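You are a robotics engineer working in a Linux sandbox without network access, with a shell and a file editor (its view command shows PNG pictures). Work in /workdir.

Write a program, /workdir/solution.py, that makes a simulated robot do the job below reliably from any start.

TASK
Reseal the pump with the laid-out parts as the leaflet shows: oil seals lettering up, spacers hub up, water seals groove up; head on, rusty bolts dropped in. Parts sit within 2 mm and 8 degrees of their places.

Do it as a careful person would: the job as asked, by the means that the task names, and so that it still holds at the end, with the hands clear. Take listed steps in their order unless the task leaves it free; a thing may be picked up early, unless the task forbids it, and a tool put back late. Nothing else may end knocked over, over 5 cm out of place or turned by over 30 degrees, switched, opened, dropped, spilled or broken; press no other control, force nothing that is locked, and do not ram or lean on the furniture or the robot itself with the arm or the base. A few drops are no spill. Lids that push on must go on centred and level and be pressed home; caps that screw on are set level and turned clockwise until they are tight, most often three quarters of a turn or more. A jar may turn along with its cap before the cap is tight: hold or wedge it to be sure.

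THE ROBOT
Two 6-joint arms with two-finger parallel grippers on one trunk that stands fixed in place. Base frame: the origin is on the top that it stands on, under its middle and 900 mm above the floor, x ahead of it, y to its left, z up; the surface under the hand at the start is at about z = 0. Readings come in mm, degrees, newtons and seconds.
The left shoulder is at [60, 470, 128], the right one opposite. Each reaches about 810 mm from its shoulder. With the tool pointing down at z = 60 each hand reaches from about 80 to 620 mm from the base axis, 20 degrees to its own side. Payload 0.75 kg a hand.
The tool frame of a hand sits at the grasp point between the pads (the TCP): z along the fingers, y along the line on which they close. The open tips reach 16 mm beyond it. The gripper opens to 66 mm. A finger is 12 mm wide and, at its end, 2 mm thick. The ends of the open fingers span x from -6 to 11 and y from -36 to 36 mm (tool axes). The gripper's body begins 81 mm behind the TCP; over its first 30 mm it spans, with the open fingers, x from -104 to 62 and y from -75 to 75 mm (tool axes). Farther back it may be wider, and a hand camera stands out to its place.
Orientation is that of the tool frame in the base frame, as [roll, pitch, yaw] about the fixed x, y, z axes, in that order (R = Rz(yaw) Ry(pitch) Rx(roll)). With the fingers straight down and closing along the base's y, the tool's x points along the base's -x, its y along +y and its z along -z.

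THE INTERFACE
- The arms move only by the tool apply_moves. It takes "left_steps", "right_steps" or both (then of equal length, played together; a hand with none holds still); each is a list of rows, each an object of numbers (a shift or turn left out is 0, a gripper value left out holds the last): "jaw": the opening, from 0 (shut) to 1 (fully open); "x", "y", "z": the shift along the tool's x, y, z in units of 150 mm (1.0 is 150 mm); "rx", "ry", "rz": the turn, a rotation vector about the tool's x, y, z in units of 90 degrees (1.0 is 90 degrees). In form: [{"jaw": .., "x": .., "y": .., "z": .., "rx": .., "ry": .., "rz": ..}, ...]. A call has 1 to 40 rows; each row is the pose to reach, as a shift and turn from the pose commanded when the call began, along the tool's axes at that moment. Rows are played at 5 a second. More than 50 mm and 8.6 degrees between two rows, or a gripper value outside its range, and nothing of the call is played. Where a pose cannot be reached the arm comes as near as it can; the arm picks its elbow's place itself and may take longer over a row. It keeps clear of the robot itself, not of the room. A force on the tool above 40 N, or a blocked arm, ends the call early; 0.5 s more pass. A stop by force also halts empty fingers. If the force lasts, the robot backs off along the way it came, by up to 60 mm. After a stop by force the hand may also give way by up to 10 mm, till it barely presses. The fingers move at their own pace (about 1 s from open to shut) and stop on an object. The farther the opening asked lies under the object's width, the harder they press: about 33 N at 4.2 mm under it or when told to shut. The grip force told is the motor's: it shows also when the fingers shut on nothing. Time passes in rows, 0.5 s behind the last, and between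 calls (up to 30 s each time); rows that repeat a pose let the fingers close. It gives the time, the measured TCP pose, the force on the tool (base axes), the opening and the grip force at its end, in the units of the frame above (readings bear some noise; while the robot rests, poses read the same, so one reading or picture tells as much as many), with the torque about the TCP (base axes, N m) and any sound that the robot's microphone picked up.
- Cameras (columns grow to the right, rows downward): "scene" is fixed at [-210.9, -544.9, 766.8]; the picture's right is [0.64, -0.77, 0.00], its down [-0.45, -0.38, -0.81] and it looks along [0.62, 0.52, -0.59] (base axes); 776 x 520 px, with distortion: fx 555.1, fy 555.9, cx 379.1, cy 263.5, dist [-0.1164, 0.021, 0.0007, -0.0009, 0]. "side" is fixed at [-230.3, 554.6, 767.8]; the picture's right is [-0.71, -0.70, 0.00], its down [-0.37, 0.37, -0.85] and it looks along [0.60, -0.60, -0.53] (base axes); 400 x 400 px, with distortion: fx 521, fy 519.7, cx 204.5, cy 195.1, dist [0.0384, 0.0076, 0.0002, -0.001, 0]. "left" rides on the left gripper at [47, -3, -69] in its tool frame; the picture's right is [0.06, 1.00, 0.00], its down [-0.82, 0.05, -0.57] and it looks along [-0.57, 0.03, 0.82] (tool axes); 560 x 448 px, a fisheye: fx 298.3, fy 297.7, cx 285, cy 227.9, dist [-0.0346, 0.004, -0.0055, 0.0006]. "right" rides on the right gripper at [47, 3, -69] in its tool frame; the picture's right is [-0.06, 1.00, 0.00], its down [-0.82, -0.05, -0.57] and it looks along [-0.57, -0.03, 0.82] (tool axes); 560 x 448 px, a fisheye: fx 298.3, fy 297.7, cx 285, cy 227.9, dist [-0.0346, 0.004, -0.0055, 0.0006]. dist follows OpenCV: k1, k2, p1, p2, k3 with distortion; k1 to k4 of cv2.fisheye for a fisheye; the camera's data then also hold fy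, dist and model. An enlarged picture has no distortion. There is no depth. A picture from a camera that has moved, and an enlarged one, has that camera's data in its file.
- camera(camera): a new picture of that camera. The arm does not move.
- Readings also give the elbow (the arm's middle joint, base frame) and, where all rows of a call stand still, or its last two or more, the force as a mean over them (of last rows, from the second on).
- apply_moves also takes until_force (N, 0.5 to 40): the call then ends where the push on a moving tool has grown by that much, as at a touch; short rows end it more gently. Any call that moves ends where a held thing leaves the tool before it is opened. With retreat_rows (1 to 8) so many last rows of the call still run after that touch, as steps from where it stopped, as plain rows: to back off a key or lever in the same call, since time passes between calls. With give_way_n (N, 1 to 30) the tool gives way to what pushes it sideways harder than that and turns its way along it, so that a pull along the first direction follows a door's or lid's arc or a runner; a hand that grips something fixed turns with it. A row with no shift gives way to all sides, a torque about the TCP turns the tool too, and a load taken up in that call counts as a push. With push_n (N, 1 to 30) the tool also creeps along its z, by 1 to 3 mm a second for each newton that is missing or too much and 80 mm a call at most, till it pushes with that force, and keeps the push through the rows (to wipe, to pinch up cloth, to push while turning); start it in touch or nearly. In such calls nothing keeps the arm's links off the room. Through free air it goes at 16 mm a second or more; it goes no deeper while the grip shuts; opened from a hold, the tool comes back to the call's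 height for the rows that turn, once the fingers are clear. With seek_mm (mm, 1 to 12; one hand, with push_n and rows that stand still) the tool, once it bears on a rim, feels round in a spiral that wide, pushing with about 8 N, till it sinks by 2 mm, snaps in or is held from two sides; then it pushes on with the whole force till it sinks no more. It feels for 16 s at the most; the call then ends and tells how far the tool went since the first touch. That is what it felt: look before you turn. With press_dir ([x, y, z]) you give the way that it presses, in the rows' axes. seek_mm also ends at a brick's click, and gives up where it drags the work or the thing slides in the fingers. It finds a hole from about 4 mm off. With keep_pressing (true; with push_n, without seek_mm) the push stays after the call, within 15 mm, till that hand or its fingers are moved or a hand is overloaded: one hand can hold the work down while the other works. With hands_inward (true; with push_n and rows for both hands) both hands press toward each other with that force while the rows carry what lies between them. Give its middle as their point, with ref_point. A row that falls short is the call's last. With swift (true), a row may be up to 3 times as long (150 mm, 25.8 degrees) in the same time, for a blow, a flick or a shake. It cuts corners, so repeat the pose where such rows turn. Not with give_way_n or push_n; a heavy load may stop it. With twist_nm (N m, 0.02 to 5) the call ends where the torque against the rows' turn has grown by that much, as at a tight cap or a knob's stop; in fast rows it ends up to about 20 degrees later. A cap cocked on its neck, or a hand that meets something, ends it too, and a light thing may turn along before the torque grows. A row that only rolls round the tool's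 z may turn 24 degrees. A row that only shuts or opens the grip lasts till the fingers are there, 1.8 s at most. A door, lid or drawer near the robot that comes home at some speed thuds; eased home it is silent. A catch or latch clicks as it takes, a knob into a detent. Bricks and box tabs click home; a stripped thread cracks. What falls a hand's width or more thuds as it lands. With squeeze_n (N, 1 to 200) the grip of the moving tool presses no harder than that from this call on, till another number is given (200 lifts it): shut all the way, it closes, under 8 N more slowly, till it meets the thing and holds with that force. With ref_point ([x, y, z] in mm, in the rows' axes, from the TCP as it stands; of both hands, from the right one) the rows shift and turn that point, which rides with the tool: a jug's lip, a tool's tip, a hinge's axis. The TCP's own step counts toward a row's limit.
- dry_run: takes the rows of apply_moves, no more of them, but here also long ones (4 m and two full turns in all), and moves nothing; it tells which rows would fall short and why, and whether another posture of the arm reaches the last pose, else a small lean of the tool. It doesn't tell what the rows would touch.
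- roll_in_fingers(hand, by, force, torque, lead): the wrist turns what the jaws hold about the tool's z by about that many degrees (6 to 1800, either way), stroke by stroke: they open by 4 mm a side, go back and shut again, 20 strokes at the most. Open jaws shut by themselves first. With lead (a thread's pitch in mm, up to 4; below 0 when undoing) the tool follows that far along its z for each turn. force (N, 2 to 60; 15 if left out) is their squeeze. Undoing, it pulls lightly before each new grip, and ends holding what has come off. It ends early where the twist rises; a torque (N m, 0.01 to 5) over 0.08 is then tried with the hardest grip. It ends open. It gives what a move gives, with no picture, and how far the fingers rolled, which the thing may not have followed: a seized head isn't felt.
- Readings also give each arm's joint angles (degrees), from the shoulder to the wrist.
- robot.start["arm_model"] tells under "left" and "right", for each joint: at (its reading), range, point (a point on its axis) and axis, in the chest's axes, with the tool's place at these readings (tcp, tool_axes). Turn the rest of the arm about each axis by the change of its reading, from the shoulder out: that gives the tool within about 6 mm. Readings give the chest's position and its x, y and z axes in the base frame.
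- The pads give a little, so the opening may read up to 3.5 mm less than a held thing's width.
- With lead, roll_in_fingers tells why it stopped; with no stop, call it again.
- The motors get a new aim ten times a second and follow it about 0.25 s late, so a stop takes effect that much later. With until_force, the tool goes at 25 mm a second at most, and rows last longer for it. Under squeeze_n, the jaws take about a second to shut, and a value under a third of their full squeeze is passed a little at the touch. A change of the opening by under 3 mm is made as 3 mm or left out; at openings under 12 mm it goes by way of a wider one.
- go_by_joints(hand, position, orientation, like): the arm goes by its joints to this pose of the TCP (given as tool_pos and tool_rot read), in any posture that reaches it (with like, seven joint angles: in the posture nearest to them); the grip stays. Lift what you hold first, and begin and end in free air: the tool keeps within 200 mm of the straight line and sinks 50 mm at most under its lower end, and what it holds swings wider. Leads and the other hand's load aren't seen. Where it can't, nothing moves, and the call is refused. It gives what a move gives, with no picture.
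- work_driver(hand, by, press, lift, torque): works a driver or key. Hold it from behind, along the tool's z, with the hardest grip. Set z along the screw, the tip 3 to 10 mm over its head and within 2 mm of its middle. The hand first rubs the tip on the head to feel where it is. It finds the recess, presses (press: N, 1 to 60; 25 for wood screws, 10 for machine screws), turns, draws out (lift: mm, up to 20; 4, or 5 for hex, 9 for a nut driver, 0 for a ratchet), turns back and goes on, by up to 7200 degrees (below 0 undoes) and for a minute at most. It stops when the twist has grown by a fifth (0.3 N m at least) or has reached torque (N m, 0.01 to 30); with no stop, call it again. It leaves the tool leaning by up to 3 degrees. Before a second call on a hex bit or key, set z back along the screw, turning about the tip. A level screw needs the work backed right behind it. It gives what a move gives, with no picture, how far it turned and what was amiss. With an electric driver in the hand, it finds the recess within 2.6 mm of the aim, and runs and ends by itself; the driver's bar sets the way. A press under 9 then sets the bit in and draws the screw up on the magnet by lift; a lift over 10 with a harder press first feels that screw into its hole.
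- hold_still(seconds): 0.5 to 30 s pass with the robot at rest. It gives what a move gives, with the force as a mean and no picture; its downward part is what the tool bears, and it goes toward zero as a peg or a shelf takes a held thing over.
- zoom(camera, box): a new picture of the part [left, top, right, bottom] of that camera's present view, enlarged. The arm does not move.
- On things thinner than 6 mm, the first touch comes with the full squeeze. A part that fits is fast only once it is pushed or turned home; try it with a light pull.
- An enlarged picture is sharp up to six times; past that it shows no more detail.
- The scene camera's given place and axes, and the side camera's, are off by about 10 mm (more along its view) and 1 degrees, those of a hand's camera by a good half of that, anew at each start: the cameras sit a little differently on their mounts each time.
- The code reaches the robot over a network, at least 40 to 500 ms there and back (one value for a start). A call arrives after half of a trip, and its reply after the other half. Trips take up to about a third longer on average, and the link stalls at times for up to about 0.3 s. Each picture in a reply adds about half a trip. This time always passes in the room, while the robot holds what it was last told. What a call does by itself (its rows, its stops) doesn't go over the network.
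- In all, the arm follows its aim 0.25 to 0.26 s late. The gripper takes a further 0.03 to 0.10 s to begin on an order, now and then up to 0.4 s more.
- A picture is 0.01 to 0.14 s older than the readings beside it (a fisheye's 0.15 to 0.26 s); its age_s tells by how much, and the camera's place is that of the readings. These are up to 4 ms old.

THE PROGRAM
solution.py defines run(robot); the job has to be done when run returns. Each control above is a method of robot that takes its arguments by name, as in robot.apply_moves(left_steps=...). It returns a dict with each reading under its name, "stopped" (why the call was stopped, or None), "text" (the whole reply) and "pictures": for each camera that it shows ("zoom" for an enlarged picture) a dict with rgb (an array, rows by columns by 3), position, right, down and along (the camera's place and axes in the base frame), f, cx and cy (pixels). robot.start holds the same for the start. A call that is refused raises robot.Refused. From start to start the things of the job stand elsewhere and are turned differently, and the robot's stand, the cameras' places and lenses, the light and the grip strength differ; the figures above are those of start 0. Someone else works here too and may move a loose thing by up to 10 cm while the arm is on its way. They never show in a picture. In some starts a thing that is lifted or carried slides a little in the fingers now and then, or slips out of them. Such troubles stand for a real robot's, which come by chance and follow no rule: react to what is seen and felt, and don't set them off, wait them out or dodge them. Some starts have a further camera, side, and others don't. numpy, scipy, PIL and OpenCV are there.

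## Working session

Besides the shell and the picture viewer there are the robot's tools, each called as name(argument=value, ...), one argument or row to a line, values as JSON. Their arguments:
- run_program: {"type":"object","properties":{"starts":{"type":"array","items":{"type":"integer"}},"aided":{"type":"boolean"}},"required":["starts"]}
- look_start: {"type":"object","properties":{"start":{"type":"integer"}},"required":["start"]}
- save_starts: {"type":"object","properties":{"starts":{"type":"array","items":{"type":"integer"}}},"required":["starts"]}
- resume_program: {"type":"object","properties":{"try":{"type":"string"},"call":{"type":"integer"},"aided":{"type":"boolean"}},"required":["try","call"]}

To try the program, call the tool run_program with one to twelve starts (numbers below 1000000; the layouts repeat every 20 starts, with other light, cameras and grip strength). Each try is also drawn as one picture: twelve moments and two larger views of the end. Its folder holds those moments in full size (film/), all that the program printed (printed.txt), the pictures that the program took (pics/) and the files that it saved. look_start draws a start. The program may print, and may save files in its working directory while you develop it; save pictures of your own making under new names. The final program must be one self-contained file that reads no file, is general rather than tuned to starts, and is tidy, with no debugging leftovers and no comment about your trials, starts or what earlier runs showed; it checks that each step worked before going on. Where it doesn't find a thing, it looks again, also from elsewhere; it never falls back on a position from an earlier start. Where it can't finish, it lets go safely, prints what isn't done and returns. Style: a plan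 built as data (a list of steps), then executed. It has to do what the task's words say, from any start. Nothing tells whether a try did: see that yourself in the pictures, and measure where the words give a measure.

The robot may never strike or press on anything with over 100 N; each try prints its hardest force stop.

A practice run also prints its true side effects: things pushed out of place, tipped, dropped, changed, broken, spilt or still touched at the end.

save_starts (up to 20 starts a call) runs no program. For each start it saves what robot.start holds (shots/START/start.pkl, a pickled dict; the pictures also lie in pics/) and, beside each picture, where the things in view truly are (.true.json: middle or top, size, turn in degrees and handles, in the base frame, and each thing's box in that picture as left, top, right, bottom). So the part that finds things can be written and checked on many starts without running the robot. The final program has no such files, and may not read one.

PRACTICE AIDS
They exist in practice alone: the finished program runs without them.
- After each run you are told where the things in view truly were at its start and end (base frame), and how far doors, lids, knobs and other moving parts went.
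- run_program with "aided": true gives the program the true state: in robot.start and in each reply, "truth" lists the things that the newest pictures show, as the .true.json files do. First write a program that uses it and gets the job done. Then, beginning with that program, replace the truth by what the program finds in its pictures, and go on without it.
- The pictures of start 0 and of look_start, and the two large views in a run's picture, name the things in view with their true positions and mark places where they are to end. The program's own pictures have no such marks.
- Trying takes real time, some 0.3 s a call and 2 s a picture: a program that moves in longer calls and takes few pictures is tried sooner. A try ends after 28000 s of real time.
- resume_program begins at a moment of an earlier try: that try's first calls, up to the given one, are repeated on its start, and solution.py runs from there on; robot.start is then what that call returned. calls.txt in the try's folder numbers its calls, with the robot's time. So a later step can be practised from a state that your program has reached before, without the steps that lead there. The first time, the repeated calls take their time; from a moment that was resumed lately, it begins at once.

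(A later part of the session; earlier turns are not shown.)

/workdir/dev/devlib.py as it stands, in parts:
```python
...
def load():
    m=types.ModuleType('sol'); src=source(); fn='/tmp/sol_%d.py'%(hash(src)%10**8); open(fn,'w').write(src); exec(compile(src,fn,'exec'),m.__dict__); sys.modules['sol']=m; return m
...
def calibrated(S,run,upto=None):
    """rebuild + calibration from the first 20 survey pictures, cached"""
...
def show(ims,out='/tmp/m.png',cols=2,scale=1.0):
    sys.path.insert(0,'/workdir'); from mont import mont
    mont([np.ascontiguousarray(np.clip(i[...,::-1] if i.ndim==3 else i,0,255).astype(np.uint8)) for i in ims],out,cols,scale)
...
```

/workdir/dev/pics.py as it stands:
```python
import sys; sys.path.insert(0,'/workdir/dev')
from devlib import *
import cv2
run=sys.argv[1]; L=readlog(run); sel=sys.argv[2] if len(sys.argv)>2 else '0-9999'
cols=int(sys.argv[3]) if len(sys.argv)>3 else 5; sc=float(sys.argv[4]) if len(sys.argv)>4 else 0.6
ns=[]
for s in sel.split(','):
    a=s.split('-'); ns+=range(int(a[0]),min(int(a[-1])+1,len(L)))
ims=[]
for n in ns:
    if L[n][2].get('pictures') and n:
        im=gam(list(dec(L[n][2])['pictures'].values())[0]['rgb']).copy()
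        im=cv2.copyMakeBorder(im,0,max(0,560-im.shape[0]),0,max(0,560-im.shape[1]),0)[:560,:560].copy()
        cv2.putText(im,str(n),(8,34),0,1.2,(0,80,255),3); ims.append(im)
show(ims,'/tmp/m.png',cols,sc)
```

run_program(
  starts=[2,3,4,5,6,7,9,10],
)

```text
start 2: the program ran to its end; ended at 88 s after 45 calls; force stops 0; side effects: none; picture: runs/020_start2/film.png
truly, at the start (base frame, mm): oil seal middle [329.0, -233.0, 2.0], turned -99.0 degrees; oil seal middle [224.0, -145.0, 2.0], turned 34.0 degrees; oil seal middle [358.0, -76.0, 4.0], turned 111.0 degrees; clean brass spacer middle [393.0, -234.0, 4.0], turned -95.0 degrees; clean brass spacer middle [407.0, 60.0, 4.0], turned 178.0 degrees; scuffed brass spacer middle [296.0, -141.0, 4.0], turned 29.0 degrees; water seal middle [226.0, -193.0, 3.0], turned 178.0 degrees; water seal middle [457.0, 82.0, 3.0], turned -98.0 degrees; water seal middle [363.0, 59.0, 3.0], turned -125.0 degrees; brass pump head middle [544.0, -20.0, 24.0], turned -31.0 degrees; rusty bolt middle [405.0, -74.0, 4.0], turned 22.0 degrees; rusty bolt middle [426.0, -1.0, 4.0], turned -31.0 degrees; rusty bolt middle [286.0, 24.0, 4.0], turned 158.0 degrees; rusty bolt middle [230.0, 16.0, 4.0], turned -96.0 degrees; rusty bolt middle [221.0, -60.0, 4.0], turned -89.0 degrees; right pump plunger middle [390.0, 180.0, 84.0], slid to -3.5 (shut -4.0, open 4.0)
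truly, at the end (base frame, mm): oil seal middle [329.0, -233.0, 2.0], turned -99.0 degrees; oil seal middle [224.0, -145.0, 2.0], turned 34.0 degrees; oil seal middle [358.0, -76.0, 4.0], turned 111.0 degrees; clean brass spacer middle [393.0, -234.0, 4.0], turned -95.0 degrees; clean brass spacer middle [407.0, 60.0, 4.0], turned 178.0 degrees; scuffed brass spacer middle [296.0, -141.0, 4.0], turned 29.0 degrees; water seal middle [226.0, -193.0, 3.0], turned 178.0 degrees; water seal middle [457.0, 82.0, 3.0], turned -98.0 degrees; water seal middle [363.0, 59.0, 3.0], turned -125.0 degrees; brass pump head middle [544.0, -20.0, 24.0], turned -31.0 degrees; rusty bolt middle [405.0, -74.0, 4.0], turned 22.0 degrees; rusty bolt middle [426.0, -1.0, 4.0], turned -31.0 degrees; rusty bolt middle [286.0, 24.0, 4.0], turned 158.0 degrees; rusty bolt middle [230.0, 16.0, 4.0], turned -96.0 degrees; rusty bolt middle [221.0, -60.0, 4.0], turned -89.0 degrees; tiny o-ring middle [228.0, -412.0, 5.0], turned -82.0 degrees
truly, parts that move: right pump plunger slides from -4 (shut) to 4 (open) mm: -3.5 at the start, -3.5 to -3.5 on the way, -3.5 at the end; middle pump plunger slides from -4 (shut) to 4 (open) mm: 3.5 at the start, 3.5 to 3.5 on the way, 3.5 at the end; torn carton flap turns from 0 (shut) to 120 (open) degrees: -0 at the start, -0 to -0 on the way, -0 at the end

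start 3: the program ran to its end; ended at 97 s after 45 calls; force stops 0; side effects: none; picture: runs/020_start3/film.png
truly, at the start (base frame, mm): oil seal middle [325.0, -45.0, 3.0], turned 65.0 degrees; oil seal middle [214.0, 89.0, 2.0], turned -62.0 degrees; oil seal middle [220.0, -160.0, 2.0], turned 7.0 degrees; clean brass spacer middle [456.0, -284.0, 4.0], turned -76.0 degrees; clean brass spacer middle [538.0, -102.0, 4.0], turned 89.0 degrees; scuffed brass spacer middle [292.0, -221.0, 4.0], turned -155.0 degrees; water seal middle [464.0, -224.0, 3.0], turned 48.0 degrees; water seal middle [287.0, -157.0, 3.0], turned -109.0 degrees; water seal middle [377.0, 61.0, 3.0], turned 144.0 degrees; brass pump head middle [482.0, 50.0, 24.0], turned 30.0 degrees; rusty bolt middle [410.0, -44.0, 4.0], turned 8.0 degrees; rusty bolt middle [374.0, 16.0, 4.0], turned -17.0 degrees; rusty bolt middle [281.0, -3.0, 4.0], turned 165.0 degrees; rusty bolt middle [219.0, 20.0, 4.0], turned -90.0 degrees; rusty bolt middle [211.0, -37.0, 4.0], turned -93.0 degrees; right pump plunger middle [390.0, 180.0, 84.0], slid to -3.5 (shut -4.0, open 4.0)
truly, at the end (base frame, mm): oil seal middle [325.0, -45.0, 3.0], turned 65.0 degrees; oil seal middle [214.0, 89.0, 2.0], turned -62.0 degrees; oil seal middle [220.0, -160.0, 2.0], turned 7.0 degrees; clean brass spacer middle [456.0, -284.0, 4.0], turned -76.0 degrees; clean brass spacer middle [538.0, -102.0, 4.0], turned 89.0 degrees; scuffed brass spacer middle [292.0, -221.0, 4.0], turned -155.0 degrees; water seal middle [464.0, -224.0, 3.0], turned 48.0 degrees; water seal middle [287.0, -157.0, 3.0], turned -109.0 degrees; water seal middle [377.0, 61.0, 3.0], turned 144.0 degrees; brass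 pump head middle [482.0, 50.0, 24.0], turned 30.0 degrees; rusty bolt middle [410.0, -44.0, 4.0], turned 8.0 degrees; rusty bolt middle [374.0, 16.0, 4.0], turned -17.0 degrees; rusty bolt middle [281.0, -3.0, 4.0], turned 165.0 degrees; rusty bolt middle [219.0, 20.0, 4.0], turned -90.0 degrees; rusty bolt middle [211.0, -37.0, 4.0], turned -93.0 degrees; tiny o-ring middle [247.0, -429.0, 5.0], turned -74.0 degrees
truly, parts that move: right pump plunger slides from -4 (shut) to 4 (open) mm: -3.5 at the start, -3.5 to -3.5 on the way, -3.5 at the end; left pump plunger slides from -4 (shut) to 4 (open) mm: -0 at the start, -0 to -0 on the way, -0 at the end; middle pump plunger slides from -4 (shut) to 4 (open) mm: 3.5 at the start, 3.5 to 3.5 on the way, 3.5 at the end; torn carton flap turns from 0 (shut) to 120 (open) degrees: -0 at the start, -0 to -0 on the way, -0 at the end; pump hand wheel turns from 0 (shut) to 360 (open) degrees: 0 at the start, 0 to 0 on the way, 0 at the end

start 4: the program ran to its end; ended at 96 s after 45 calls; force stops 0; side effects: none; picture: runs/020_start4/film.png
truly, at the start (base frame, mm): oil seal middle [503.0, 139.0, 2.0], turned -124.0 degrees; oil seal middle [526.0, -23.0, 2.0], turned -17.0 degrees; oil seal middle [306.0, -132.0, 2.0], turned 90.0 degrees; clean brass spacer middle [410.0, -167.0, 4.0], turned 95.0 degrees; clean brass spacer middle [458.0, 103.0, 4.0], turned 89.0 degrees; scuffed brass spacer middle [300.0, 70.0, 4.0], turned -90.0 degrees; water seal middle [235.0, -158.0, 3.0], turned -61.0 degrees; water seal middle [344.0, 131.0, 3.0], turned -89.0 degrees; water seal middle [267.0, -81.0, 4.0], turned -110.0 degrees; brass pump head middle [490.0, 40.0, 24.0], turned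 0.0 degrees; rusty bolt middle [443.0, -18.0, 4.0], turned -9.0 degrees; rusty bolt middle [385.0, 88.0, 4.0], turned 13.0 degrees; rusty bolt middle [275.0, 31.0, 4.0], turned -175.0 degrees; rusty bolt middle [219.0, 59.0, 4.0], turned -100.0 degrees; rusty bolt middle [227.0, -28.0, 4.0], turned -90.0 degrees; torn carton flap middle [364.0, -76.0, 7.0], turned to -0.0 degrees (shut 0.0, open 120.0)
truly, at the end (base frame, mm): oil seal middle [503.0, 139.0, 2.0], turned -124.0 degrees; oil seal middle [526.0, -23.0, 2.0], turned -17.0 degrees; oil seal middle [306.0, -132.0, 2.0], turned 90.0 degrees; clean brass spacer middle [410.0, -167.0, 4.0], turned 95.0 degrees; clean brass spacer middle [458.0, 103.0, 4.0], turned 89.0 degrees; scuffed brass spacer middle [300.0, 70.0, 4.0], turned -90.0 degrees; water seal middle [235.0, -158.0, 3.0], turned -61.0 degrees; water seal middle [344.0, 131.0, 3.0], turned -89.0 degrees; water seal middle [267.0, -81.0, 4.0], turned -110.0 degrees; brass pump head middle [490.0, 40.0, 24.0], turned 0.0 degrees; rusty bolt middle [443.0, -18.0, 4.0], turned -9.0 degrees; rusty bolt middle [385.0, 88.0, 4.0], turned 13.0 degrees; rusty bolt middle [275.0, 31.0, 4.0], turned -175.0 degrees; rusty bolt middle [219.0, 59.0, 4.0], turned -100.0 degrees; rusty bolt middle [227.0, -28.0, 4.0], turned -90.0 degrees; left pump plunger middle [390.0, 290.0, 87.0], slid to -0.0 (shut -4.0, open 4.0)
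truly, parts that move: torn carton flap turns from 0 (shut) to 120 (open) degrees: -0 at the start, -0 to -0 on the way, -0 at the end; middle pump plunger slides from -4 (shut) to 4 (open) mm: 3.5 at the start, 3.5 to 3.5 on the way, 3.5 at the end; right pump plunger slides from -4 (shut) to 4 (open) mm: -3.5 at the start, -3.5 to -3.5 on the way, -3.5 at the end; left pump plunger slides from -4 (shut) to 4 (open) mm: -0 at the start, -0 to -0 on the way, -0 at the end

start 5: the program ran to its end; ended at 95 s after 45 calls; force stops 0; side effects: none; picture: runs/020_start5/film.png
truly, at the start (base frame, mm): oil seal middle [266.0, 28.0, 2.0], turned 95.0 degrees; oil seal middle [223.0, -130.0, 2.0], turned -174.0 degrees; oil seal middle [263.0, -54.0, 4.0], turned -7.0 degrees; clean brass spacer middle [422.0, 19.0, 4.0], turned -173.0 degrees; clean brass spacer middle [373.0, 57.0, 4.0], turned -162.0 degrees; scuffed brass spacer middle [480.0, -241.0, 4.0], turned -98.0 degrees; water seal middle [312.0, -159.0, 3.0], turned 11.0 degrees; water seal middle [524.0, 95.0, 3.0], turned -38.0 degrees; water seal middle [412.0, -232.0, 3.0], turned 58.0 degrees; brass pump head middle [541.0, -42.0, 24.0], turned 173.0 degrees; rusty bolt middle [429.0, -68.0, 4.0], turned 16.0 degrees; rusty bolt middle [338.0, 18.0, 4.0], turned 4.0 degrees; rusty bolt middle [271.0, -9.0, 4.0], turned -176.0 degrees; rusty bolt middle [221.0, 10.0, 4.0], turned -88.0 degrees; rusty bolt middle [230.0, -50.0, 4.0], turned -90.0 degrees; right pump plunger middle [390.0, 180.0, 84.0], slid to -3.5 (shut -4.0, open 4.0)
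truly, at the end (base frame, mm): oil seal middle [266.0, 28.0, 2.0], turned 95.0 degrees; oil seal middle [223.0, -130.0, 2.0], turned -174.0 degrees; oil seal middle [263.0, -54.0, 4.0], turned -7.0 degrees; clean brass spacer middle [422.0, 19.0, 4.0], turned -173.0 degrees; clean brass spacer middle [373.0, 57.0, 4.0], turned -162.0 degrees; scuffed brass spacer middle [480.0, -241.0, 4.0], turned -98.0 degrees; water seal middle [312.0, -159.0, 3.0], turned 11.0 degrees; water seal middle [524.0, 95.0, 3.0], turned -38.0 degrees; water seal middle [412.0, -232.0, 3.0], turned 58.0 degrees; brass pump head middle [541.0, -42.0, 24.0], turned 173.0 degrees; rusty bolt middle [429.0, -68.0, 4.0], turned 16.0 degrees; rusty bolt middle [338.0, 18.0, 4.0], turned 4.0 degrees; rusty bolt middle [271.0, -9.0, 4.0], turned -176.0 degrees; rusty bolt middle [221.0, 10.0, 4.0], turned -88.0 degrees; rusty bolt middle [230.0, -50.0, 4.0], turned -90.0 degrees; tiny o-ring middle [249.0, -452.0, 5.0], turned -75.0 degrees
truly, parts that move: right pump plunger slides from -4 (shut) to 4 (open) mm: -3.5 at the start, -3.5 to -3.5 on the way, -3.5 at the end; middle pump plunger slides from -4 (shut) to 4 (open) mm: 3.5 at the start, 3.5 to 3.5 on the way, 3.5 at the end; torn carton flap turns from 0 (shut) to 120 (open) degrees: -0 at the start, -0 to -0 on the way, -0 at the end; pump hand wheel turns from 0 (shut) to 360 (open) degrees: 0 at the start, 0 to 0 on the way, 0 at the end

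start 6: the program ran to its end; ended at 103 s after 45 calls; force stops 0; side effects: none; picture: runs/020_start6/film.png
truly, at the start (base frame, mm): oil seal middle [379.0, 84.0, 2.0], turned 142.0 degrees; oil seal middle [223.0, 1.0, 4.0], turned -49.0 degrees; oil seal middle [298.0, -168.0, 2.0], turned 160.0 degrees; clean brass spacer middle [267.0, 96.0, 4.0], turned 45.0 degrees; clean brass spacer middle [223.0, -142.0, 4.0], turned 71.0 degrees; scuffed brass spacer middle [413.0, 28.0, 4.0], turned -52.0 degrees; water seal middle [226.0, -46.0, 3.0], turned 171.0 degrees; water seal middle [461.0, 64.0, 3.0], turned 39.0 degrees; water seal middle [239.0, -292.0, 3.0], turned 13.0 degrees; brass pump head middle [548.0, 14.0, 24.0], turned -80.0 degrees; rusty bolt middle [452.0, -62.0, 4.0], turned 20.0 degrees; rusty bolt middle [434.0, -11.0, 4.0], turned -2.0 degrees; rusty bolt middle [386.0, -72.0, 4.0], turned 168.0 degrees; rusty bolt middle [300.0, 7.0, 4.0], turned -90.0 degrees; rusty bolt middle [340.0, -141.0, 4.0], turned -86.0 degrees; middle pump plunger middle [390.0, 210.0, 91.0], slid to 3.5 (shut -4.0, open 4.0)
truly, at the end (base frame, mm): oil seal middle [379.0, 84.0, 2.0], turned 142.0 degrees; oil seal middle [223.0, 1.0, 4.0], turned -49.0 degrees; oil seal middle [298.0, -168.0, 2.0], turned 160.0 degrees; clean brass spacer middle [267.0, 96.0, 4.0], turned 45.0 degrees; clean brass spacer middle [223.0, -142.0, 4.0], turned 71.0 degrees; scuffed brass spacer middle [413.0, 28.0, 4.0], turned -52.0 degrees; water seal middle [226.0, -46.0, 3.0], turned 171.0 degrees; water seal middle [461.0, 64.0, 3.0], turned 39.0 degrees; water seal middle [239.0, -292.0, 3.0], turned 13.0 degrees; brass pump head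 middle [548.0, 14.0, 24.0], turned -80.0 degrees; rusty bolt middle [452.0, -62.0, 4.0], turned 20.0 degrees; rusty bolt middle [434.0, -11.0, 4.0], turned -2.0 degrees; rusty bolt middle [386.0, -72.0, 4.0], turned 168.0 degrees; rusty bolt middle [300.0, 7.0, 4.0], turned -90.0 degrees; rusty bolt middle [340.0, -141.0, 4.0], turned -86.0 degrees; tiny o-ring middle [229.0, -427.0, 5.0], turned -72.0 degrees
truly, parts that move: middle pump plunger slides from -4 (shut) to 4 (open) mm: 3.5 at the start, 3.5 to 3.5 on the way, 3.5 at the end; left pump plunger slides from -4 (shut) to 4 (open) mm: -0 at the start, -0 to -0 on the way, -0 at the end; right pump plunger slides from -4 (shut) to 4 (open) mm: -3.5 at the start, -3.5 to -3.5 on the way, -3.5 at the end; torn carton flap turns from 0 (shut) to 120 (open) degrees: -0 at the start, -0 to -0 on the way, -0 at the end

start 7: the program ran to its end; ended at 88 s after 45 calls; force stops 0; side effects: none; picture: runs/020_start7/film.png
truly, at the start (base frame, mm): oil seal middle [427.0, -263.0, 2.0], turned -118.0 degrees; oil seal middle [306.0, -250.0, 2.0], turned -25.0 degrees; oil seal middle [455.0, 58.0, 2.0], turned -33.0 degrees; clean brass spacer middle [403.0, -4.0, 4.0], turned -16.0 degrees; clean brass spacer middle [247.0, -211.0, 4.0], turned -30.0 degrees; scuffed brass spacer middle [367.0, 62.0, 4.0], turned -169.0 degrees; water seal middle [302.0, -72.0, 4.0], turned 129.0 degrees; water seal middle [471.0, 7.0, 3.0], turned -169.0 degrees; water seal middle [538.0, -92.0, 3.0], turned 92.0 degrees; brass pump head middle [543.0, 47.0, 24.0], turned 80.0 degrees; rusty bolt middle [476.0, -52.0, 4.0], turned 22.0 degrees; rusty bolt middle [307.0, 35.0, 4.0], turned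 -10.0 degrees; rusty bolt middle [293.0, -22.0, 4.0], turned -166.0 degrees; rusty bolt middle [242.0, 10.0, 4.0], turned -94.0 degrees; rusty bolt middle [228.0, -53.0, 4.0], turned -85.0 degrees; right pump plunger middle [390.0, 180.0, 84.0], slid to -3.5 (shut -4.0, open 4.0)
truly, at the end (base frame, mm): oil seal middle [427.0, -263.0, 2.0], turned -118.0 degrees; oil seal middle [306.0, -250.0, 2.0], turned -25.0 degrees; oil seal middle [455.0, 58.0, 2.0], turned -33.0 degrees; clean brass spacer middle [403.0, -4.0, 4.0], turned -16.0 degrees; clean brass spacer middle [247.0, -211.0, 4.0], turned -30.0 degrees; scuffed brass spacer middle [367.0, 62.0, 4.0], turned -169.0 degrees; water seal middle [302.0, -72.0, 4.0], turned 129.0 degrees; water seal middle [471.0, 7.0, 3.0], turned -169.0 degrees; water seal middle [538.0, -92.0, 3.0], turned 92.0 degrees; brass pump head middle [543.0, 47.0, 24.0], turned 80.0 degrees; rusty bolt middle [476.0, -52.0, 4.0], turned 22.0 degrees; rusty bolt middle [307.0, 35.0, 4.0], turned -10.0 degrees; rusty bolt middle [293.0, -22.0, 4.0], turned -166.0 degrees; rusty bolt middle [242.0, 10.0, 4.0], turned -94.0 degrees; rusty bolt middle [228.0, -53.0, 4.0], turned -85.0 degrees; tiny o-ring middle [244.0, -459.0, 5.0], turned -98.0 degrees
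truly, parts that move: right pump plunger slides from -4 (shut) to 4 (open) mm: -3.5 at the start, -3.5 to -3.5 on the way, -3.5 at the end; left pump plunger slides from -4 (shut) to 4 (open) mm: -0 at the start, -0 to -0 on the way, -0 at the end; middle pump plunger slides from -4 (shut) to 4 (open) mm: 3.5 at the start, 3.5 to 3.5 on the way, 3.5 at the end; torn carton flap turns from 0 (shut) to 120 (open) degrees: -0 at the start, -0 to -0 on the way, -0 at the end

start 9: the program ran to its end; ended at 88 s after 45 calls; force stops 0; side effects: none; picture: runs/020_start9/film.png
truly, at the start (base frame, mm): oil seal middle [460.0, 74.0, 2.0], turned 117.0 degrees; oil seal middle [445.0, 28.0, 2.0], turned 37.0 degrees; oil seal middle [384.0, 26.0, 2.0], turned 160.0 degrees; clean brass spacer middle [387.0, 73.0, 4.0], turned -37.0 degrees; clean brass spacer middle [246.0, -146.0, 4.0], turned 136.0 degrees; scuffed brass spacer middle [337.0, -195.0, 4.0], turned 27.0 degrees; water seal middle [281.0, 94.0, 3.0], turned -146.0 degrees; water seal middle [497.0, -225.0, 3.0], turned 56.0 degrees; water seal middle [237.0, -213.0, 3.0], turned -12.0 degrees; brass pump head middle [561.0, 59.0, 24.0], turned -170.0 degrees; rusty bolt middle [407.0, -44.0, 4.0], turned -24.0 degrees; rusty bolt middle [330.0, 12.0, 4.0], turned 20.0 degrees; rusty bolt middle [274.0, 2.0, 4.0], turned -175.0 degrees; rusty bolt middle [213.0, 11.0, 4.0], turned -94.0 degrees; rusty bolt middle [223.0, -56.0, 4.0], turned -92.0 degrees; middle pump plunger middle [390.0, 210.0, 91.0], slid to 3.5 (shut -4.0, open 4.0)
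truly, at the end (base frame, mm): oil seal middle [460.0, 74.0, 2.0], turned 117.0 degrees; oil seal middle [445.0, 28.0, 2.0], turned 37.0 degrees; oil seal middle [384.0, 26.0, 2.0], turned 160.0 degrees; clean brass spacer middle [387.0, 73.0, 4.0], turned -37.0 degrees; clean brass spacer middle [246.0, -146.0, 4.0], turned 136.0 degrees; scuffed brass spacer middle [337.0, -195.0, 4.0], turned 27.0 degrees; water seal middle [281.0, 94.0, 3.0], turned -146.0 degrees; water seal middle [497.0, -225.0, 3.0], turned 56.0 degrees; water seal middle [237.0, -213.0, 3.0], turned -12.0 degrees; brass pump head middle [561.0, 59.0, 24.0], turned -170.0 degrees; rusty bolt middle [407.0, -44.0, 4.0], turned -24.0 degrees; rusty bolt middle [330.0, 12.0, 4.0], turned 20.0 degrees; rusty bolt middle [274.0, 2.0, 4.0], turned -175.0 degrees; rusty bolt middle [213.0, 11.0, 4.0], turned -94.0 degrees; rusty bolt middle [223.0, -56.0, 4.0], turned -92.0 degrees; tiny o-ring middle [230.0, -421.0, 5.0], turned -72.0 degrees
truly, parts that move: middle pump plunger slides from -4 (shut) to 4 (open) mm: 3.5 at the start, 3.5 to 3.5 on the way, 3.5 at the end; right pump plunger slides from -4 (shut) to 4 (open) mm: -3.5 at the start, -3.5 to -3.5 on the way, -3.5 at the end; torn carton flap turns from 0 (shut) to 120 (open) degrees: -0 at the start, -0 to -0 on the way, -0 at the end

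start 10: the program ran to its end; ended at 96 s after 45 calls; force stops 0; side effects: none; picture: runs/020_start10/film.png
truly, at the start (base frame, mm): oil seal middle [329.0, -211.0, 2.0], turned -171.0 degrees; oil seal middle [478.0, 38.0, 2.0], turned 149.0 degrees; oil seal middle [273.0, -170.0, 2.0], turned 35.0 degrees; clean brass spacer middle [427.0, -85.0, 4.0], turned 97.0 degrees; clean brass spacer middle [329.0, -3.0, 4.0], turned 83.0 degrees; scuffed brass spacer middle [416.0, -9.0, 4.0], turned -29.0 degrees; water seal middle [216.0, 33.0, 3.0], turned -169.0 degrees; water seal middle [237.0, -273.0, 3.0], turned -116.0 degrees; water seal middle [387.0, -261.0, 3.0], turned 116.0 degrees; brass pump head middle [527.0, -82.0, 24.0], turned -2.0 degrees; rusty bolt middle [389.0, -128.0, 4.0], turned -8.0 degrees; rusty bolt middle [375.0, 39.0, 4.0], turned -2.0 degrees; rusty bolt middle [280.0, -48.0, 4.0], turned 178.0 degrees; rusty bolt middle [222.0, -35.0, 4.0], turned -93.0 degrees; rusty bolt middle [221.0, -144.0, 4.0], turned -75.0 degrees; middle pump plunger middle [390.0, 160.0, 91.0], slid to 3.5 (shut -4.0, open 4.0)
truly, at the end (base frame, mm): oil seal middle [329.0, -211.0, 2.0], turned -171.0 degrees; oil seal middle [478.0, 38.0, 2.0], turned 149.0 degrees; oil seal middle [273.0, -170.0, 2.0], turned 35.0 degrees; clean brass spacer middle [427.0, -85.0, 4.0], turned 97.0 degrees; clean brass spacer middle [329.0, -3.0, 4.0], turned 83.0 degrees; scuffed brass spacer middle [416.0, -9.0, 4.0], turned -29.0 degrees; water seal middle [216.0, 33.0, 3.0], turned -169.0 degrees; water seal middle [237.0, -273.0, 3.0], turned -116.0 degrees; brass pump head middle [527.0, -82.0, 24.0], turned -2.0 degrees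; rusty bolt middle [375.0, 39.0, 4.0], turned -2.0 degrees; rusty bolt middle [280.0, -48.0, 4.0], turned 178.0 degrees; rusty bolt middle [222.0, -35.0, 4.0], turned -93.0 degrees; rusty bolt middle [221.0, -144.0, 4.0], turned -75.0 degrees; tiny o-ring middle [229.0, -479.0, 5.0], turned -83.0 degrees; white sorting tray middle [229.0, -479.0, 9.0], turned -83.0 degrees; seal carrier middle [350.0, -450.0, 6.0], turned -70.0 degrees
truly, parts that move: middle pump plunger slides from -4 (shut) to 4 (open) mm: 3.5 at the start, 3.5 to 3.5 on the way, 3.5 at the end; left pump plunger slides from -4 (shut) to 4 (open) mm: -0 at the start, -0 to -0 on the way, -0 at the end; right pump plunger slides from -4 (shut) to 4 (open) mm: -3.5 at the start, -3.5 to -3.5 on the way, -3.5 at the end; torn carton flap turns from 0 (shut) to 120 (open) degrees: -0 at the start, -0 to -0 on the way, -0 at the end
```

```bash
cd /workdir; cat > dev/mapdev.py <<'E'
import sys; sys.path.insert(0,'/workdir/dev')
from devlib import *
import cv2
RUNS={0:'006_start0',1:'006_start1',8:'006_start8',14:'006_start14'}
for k in (2,3,4,5,6,7,9,10): RUNS[k]='020_start%d'%k
def survey(S,k):
    L,arms,P=calibrated(S,RUNS[k]); sv=[]
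    for h in S.HANDS: sv+=[p for p in P if p.arm is arms[h] and p.dist is not None][:len(S.SURVEY)]
    return arms,sv
def mapimg(m,g=110):
    return np.clip(170+g*m.colour,0,255).astype(np.uint8)[::-1,::-1]
if __name__=='__main__':
    S=load()
    for k in map(int,sys.argv[1:]):
        t=time.time(); arms,sv=survey(S,k); print(k,time.time()-t,[a.offset for a in arms.values()])
E
(python dev/mapdev.py 2 3 4 5 &  python dev/mapdev.py 6 7 9 10; wait)
python - <<'E'
import sys; sys.path.insert(0,'/workdir/dev')
from mapdev import *
S=load(); ims=[]
for k in (3,4,6,10):
    arms,sv=survey(S,k); m=S.Map(sv); ims.append(mapimg(m))
show(ims,cols=2,scale=1.0)
E
```

```text
2 26.433908462524414 [array([-0.87, -0.56,  0.11,  2.57, -0.13, -1.64]), array([ 0.  , -0.4 , -0.02, -0.15, -0.  ,  1.06])]
3 18.430397748947144 [array([ 0.35, -0.  ,  0.77, -0.41,  0.21, -1.51]), array([-1.5 ,  0.18,  0.33,  3.91,  1.88, -3.87])]
4 22.077792167663574 [array([ 0.25,  0.35,  0.13, -0.51,  0.58, -2.11]), array([ 0.12,  0.6 , -0.36, -0.75,  1.86,  2.91])]
5 23.359583854675293 [array([ 1.04,  0.31, -0.13, -3.43, -1.56, -0.99]), array([-0.36,  0.16, -0.63,  1.27, -1.07,  0.83])]
6 20.864596128463745 [array([ 0.38,  0.08, -0.2 ,  1.37, -1.37,  2.55]), array([-0.16,  0.03,  0.14, -2.26,  2.3 , -0.71])]
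7 19.952664375305176 [array([-0.77,  0.38, -0.47,  1.03,  2.8 ,  1.05]), array([ 0.1 , -0.07,  0.21,  0.1 ,  0.64, -1.96])]
9 26.278669118881226 [array([ 1.01, -0.02, -0.26, -1.32, -1.47,  5.39]), array([-0.77, -0.2 , -0.09,  0.3 ,  1.52,  0.23])]
10 23.521987199783325 [array([ 0.31,  0.05,  0.06, -0.89,  0.87, -2.52]), array([ 0.02, -0.12,  0.13, -0.33,  0.99,  3.25])]
numpy/_core/_methods.py:134: RuntimeWarning: invalid value encountered in reduce
  ret = umr_sum(arr, axis, dtype, out, keepdims, where=where)
```

View /tmp/m.png

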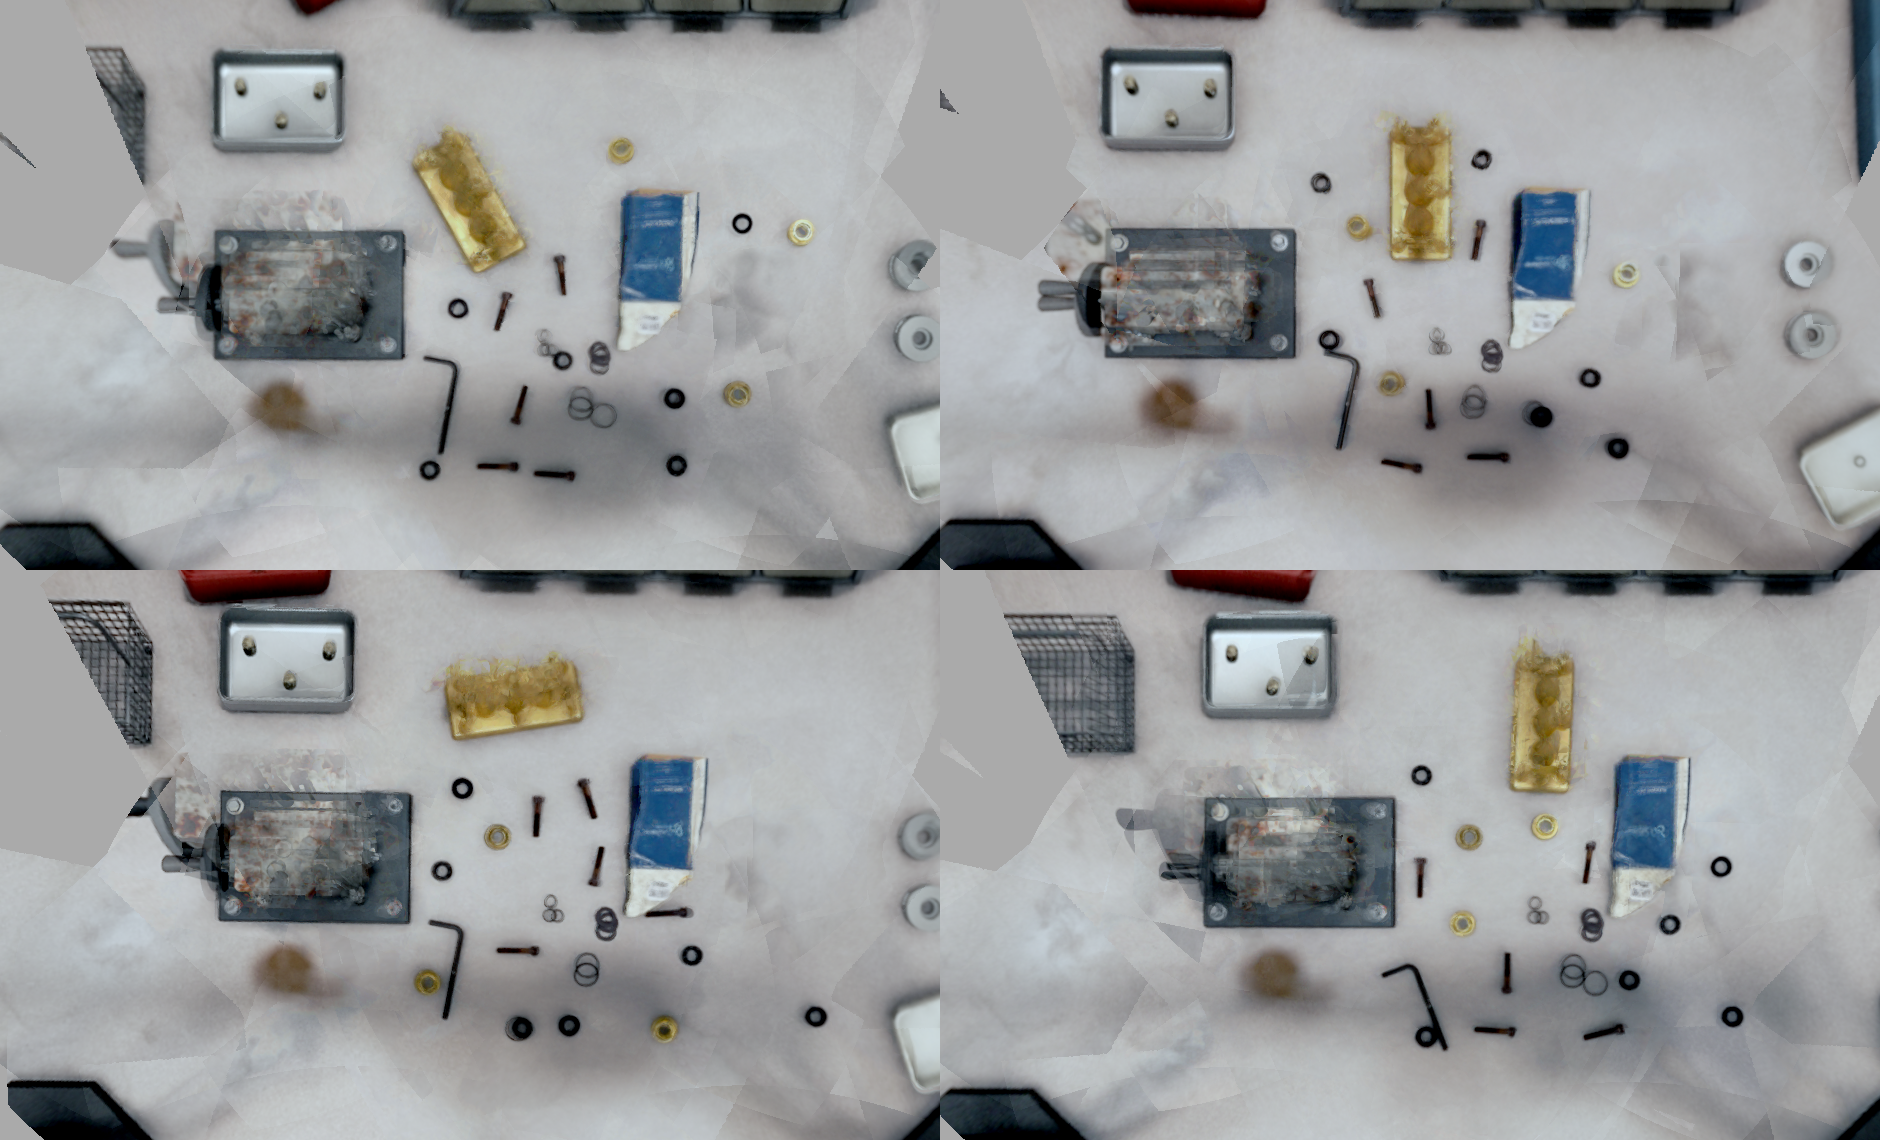

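```bash
cd /workdir; python dev/pics.py 014_start0 5,9,13,15,17,19,21,25,27,29,33,35 4 0.8; cp /tmp/m.png /tmp/a.png; python dev/pics.py 014_start1 1-40 5 0.6; cat runs/014_start1/out.txt | head -30
```

```text
[3] ==== oil seal [318. -80.   2.]
[3] skip -60 30
[3] skip -60 10
[5] oil seal -60 -10
[7] oil seal -30 -25
[9] oil seal -20 -40
[9] ==== water seal [365.  61.   2.]
[9] skip -60 30
[11] water seal -60 10
[13] water seal -60 -10
[15] water seal -30 -25
[17] water seal -20 -40
[17] ==== clean brass spacer [452.  40.   2.]
[17] skip -60 30
[17] skip -60 10
[19] clean brass spacer -60 -10
[21] clean brass spacer -30 -25
[23] clean brass spacer -20 -40
[23] ==== rusty bolt [322.  21.   2.]
[23] skip -60 30
[25] rusty bolt -60 10
[27] rusty bolt -60 -10
[29] rusty bolt -30 -25
[31] rusty bolt -20 -40
```

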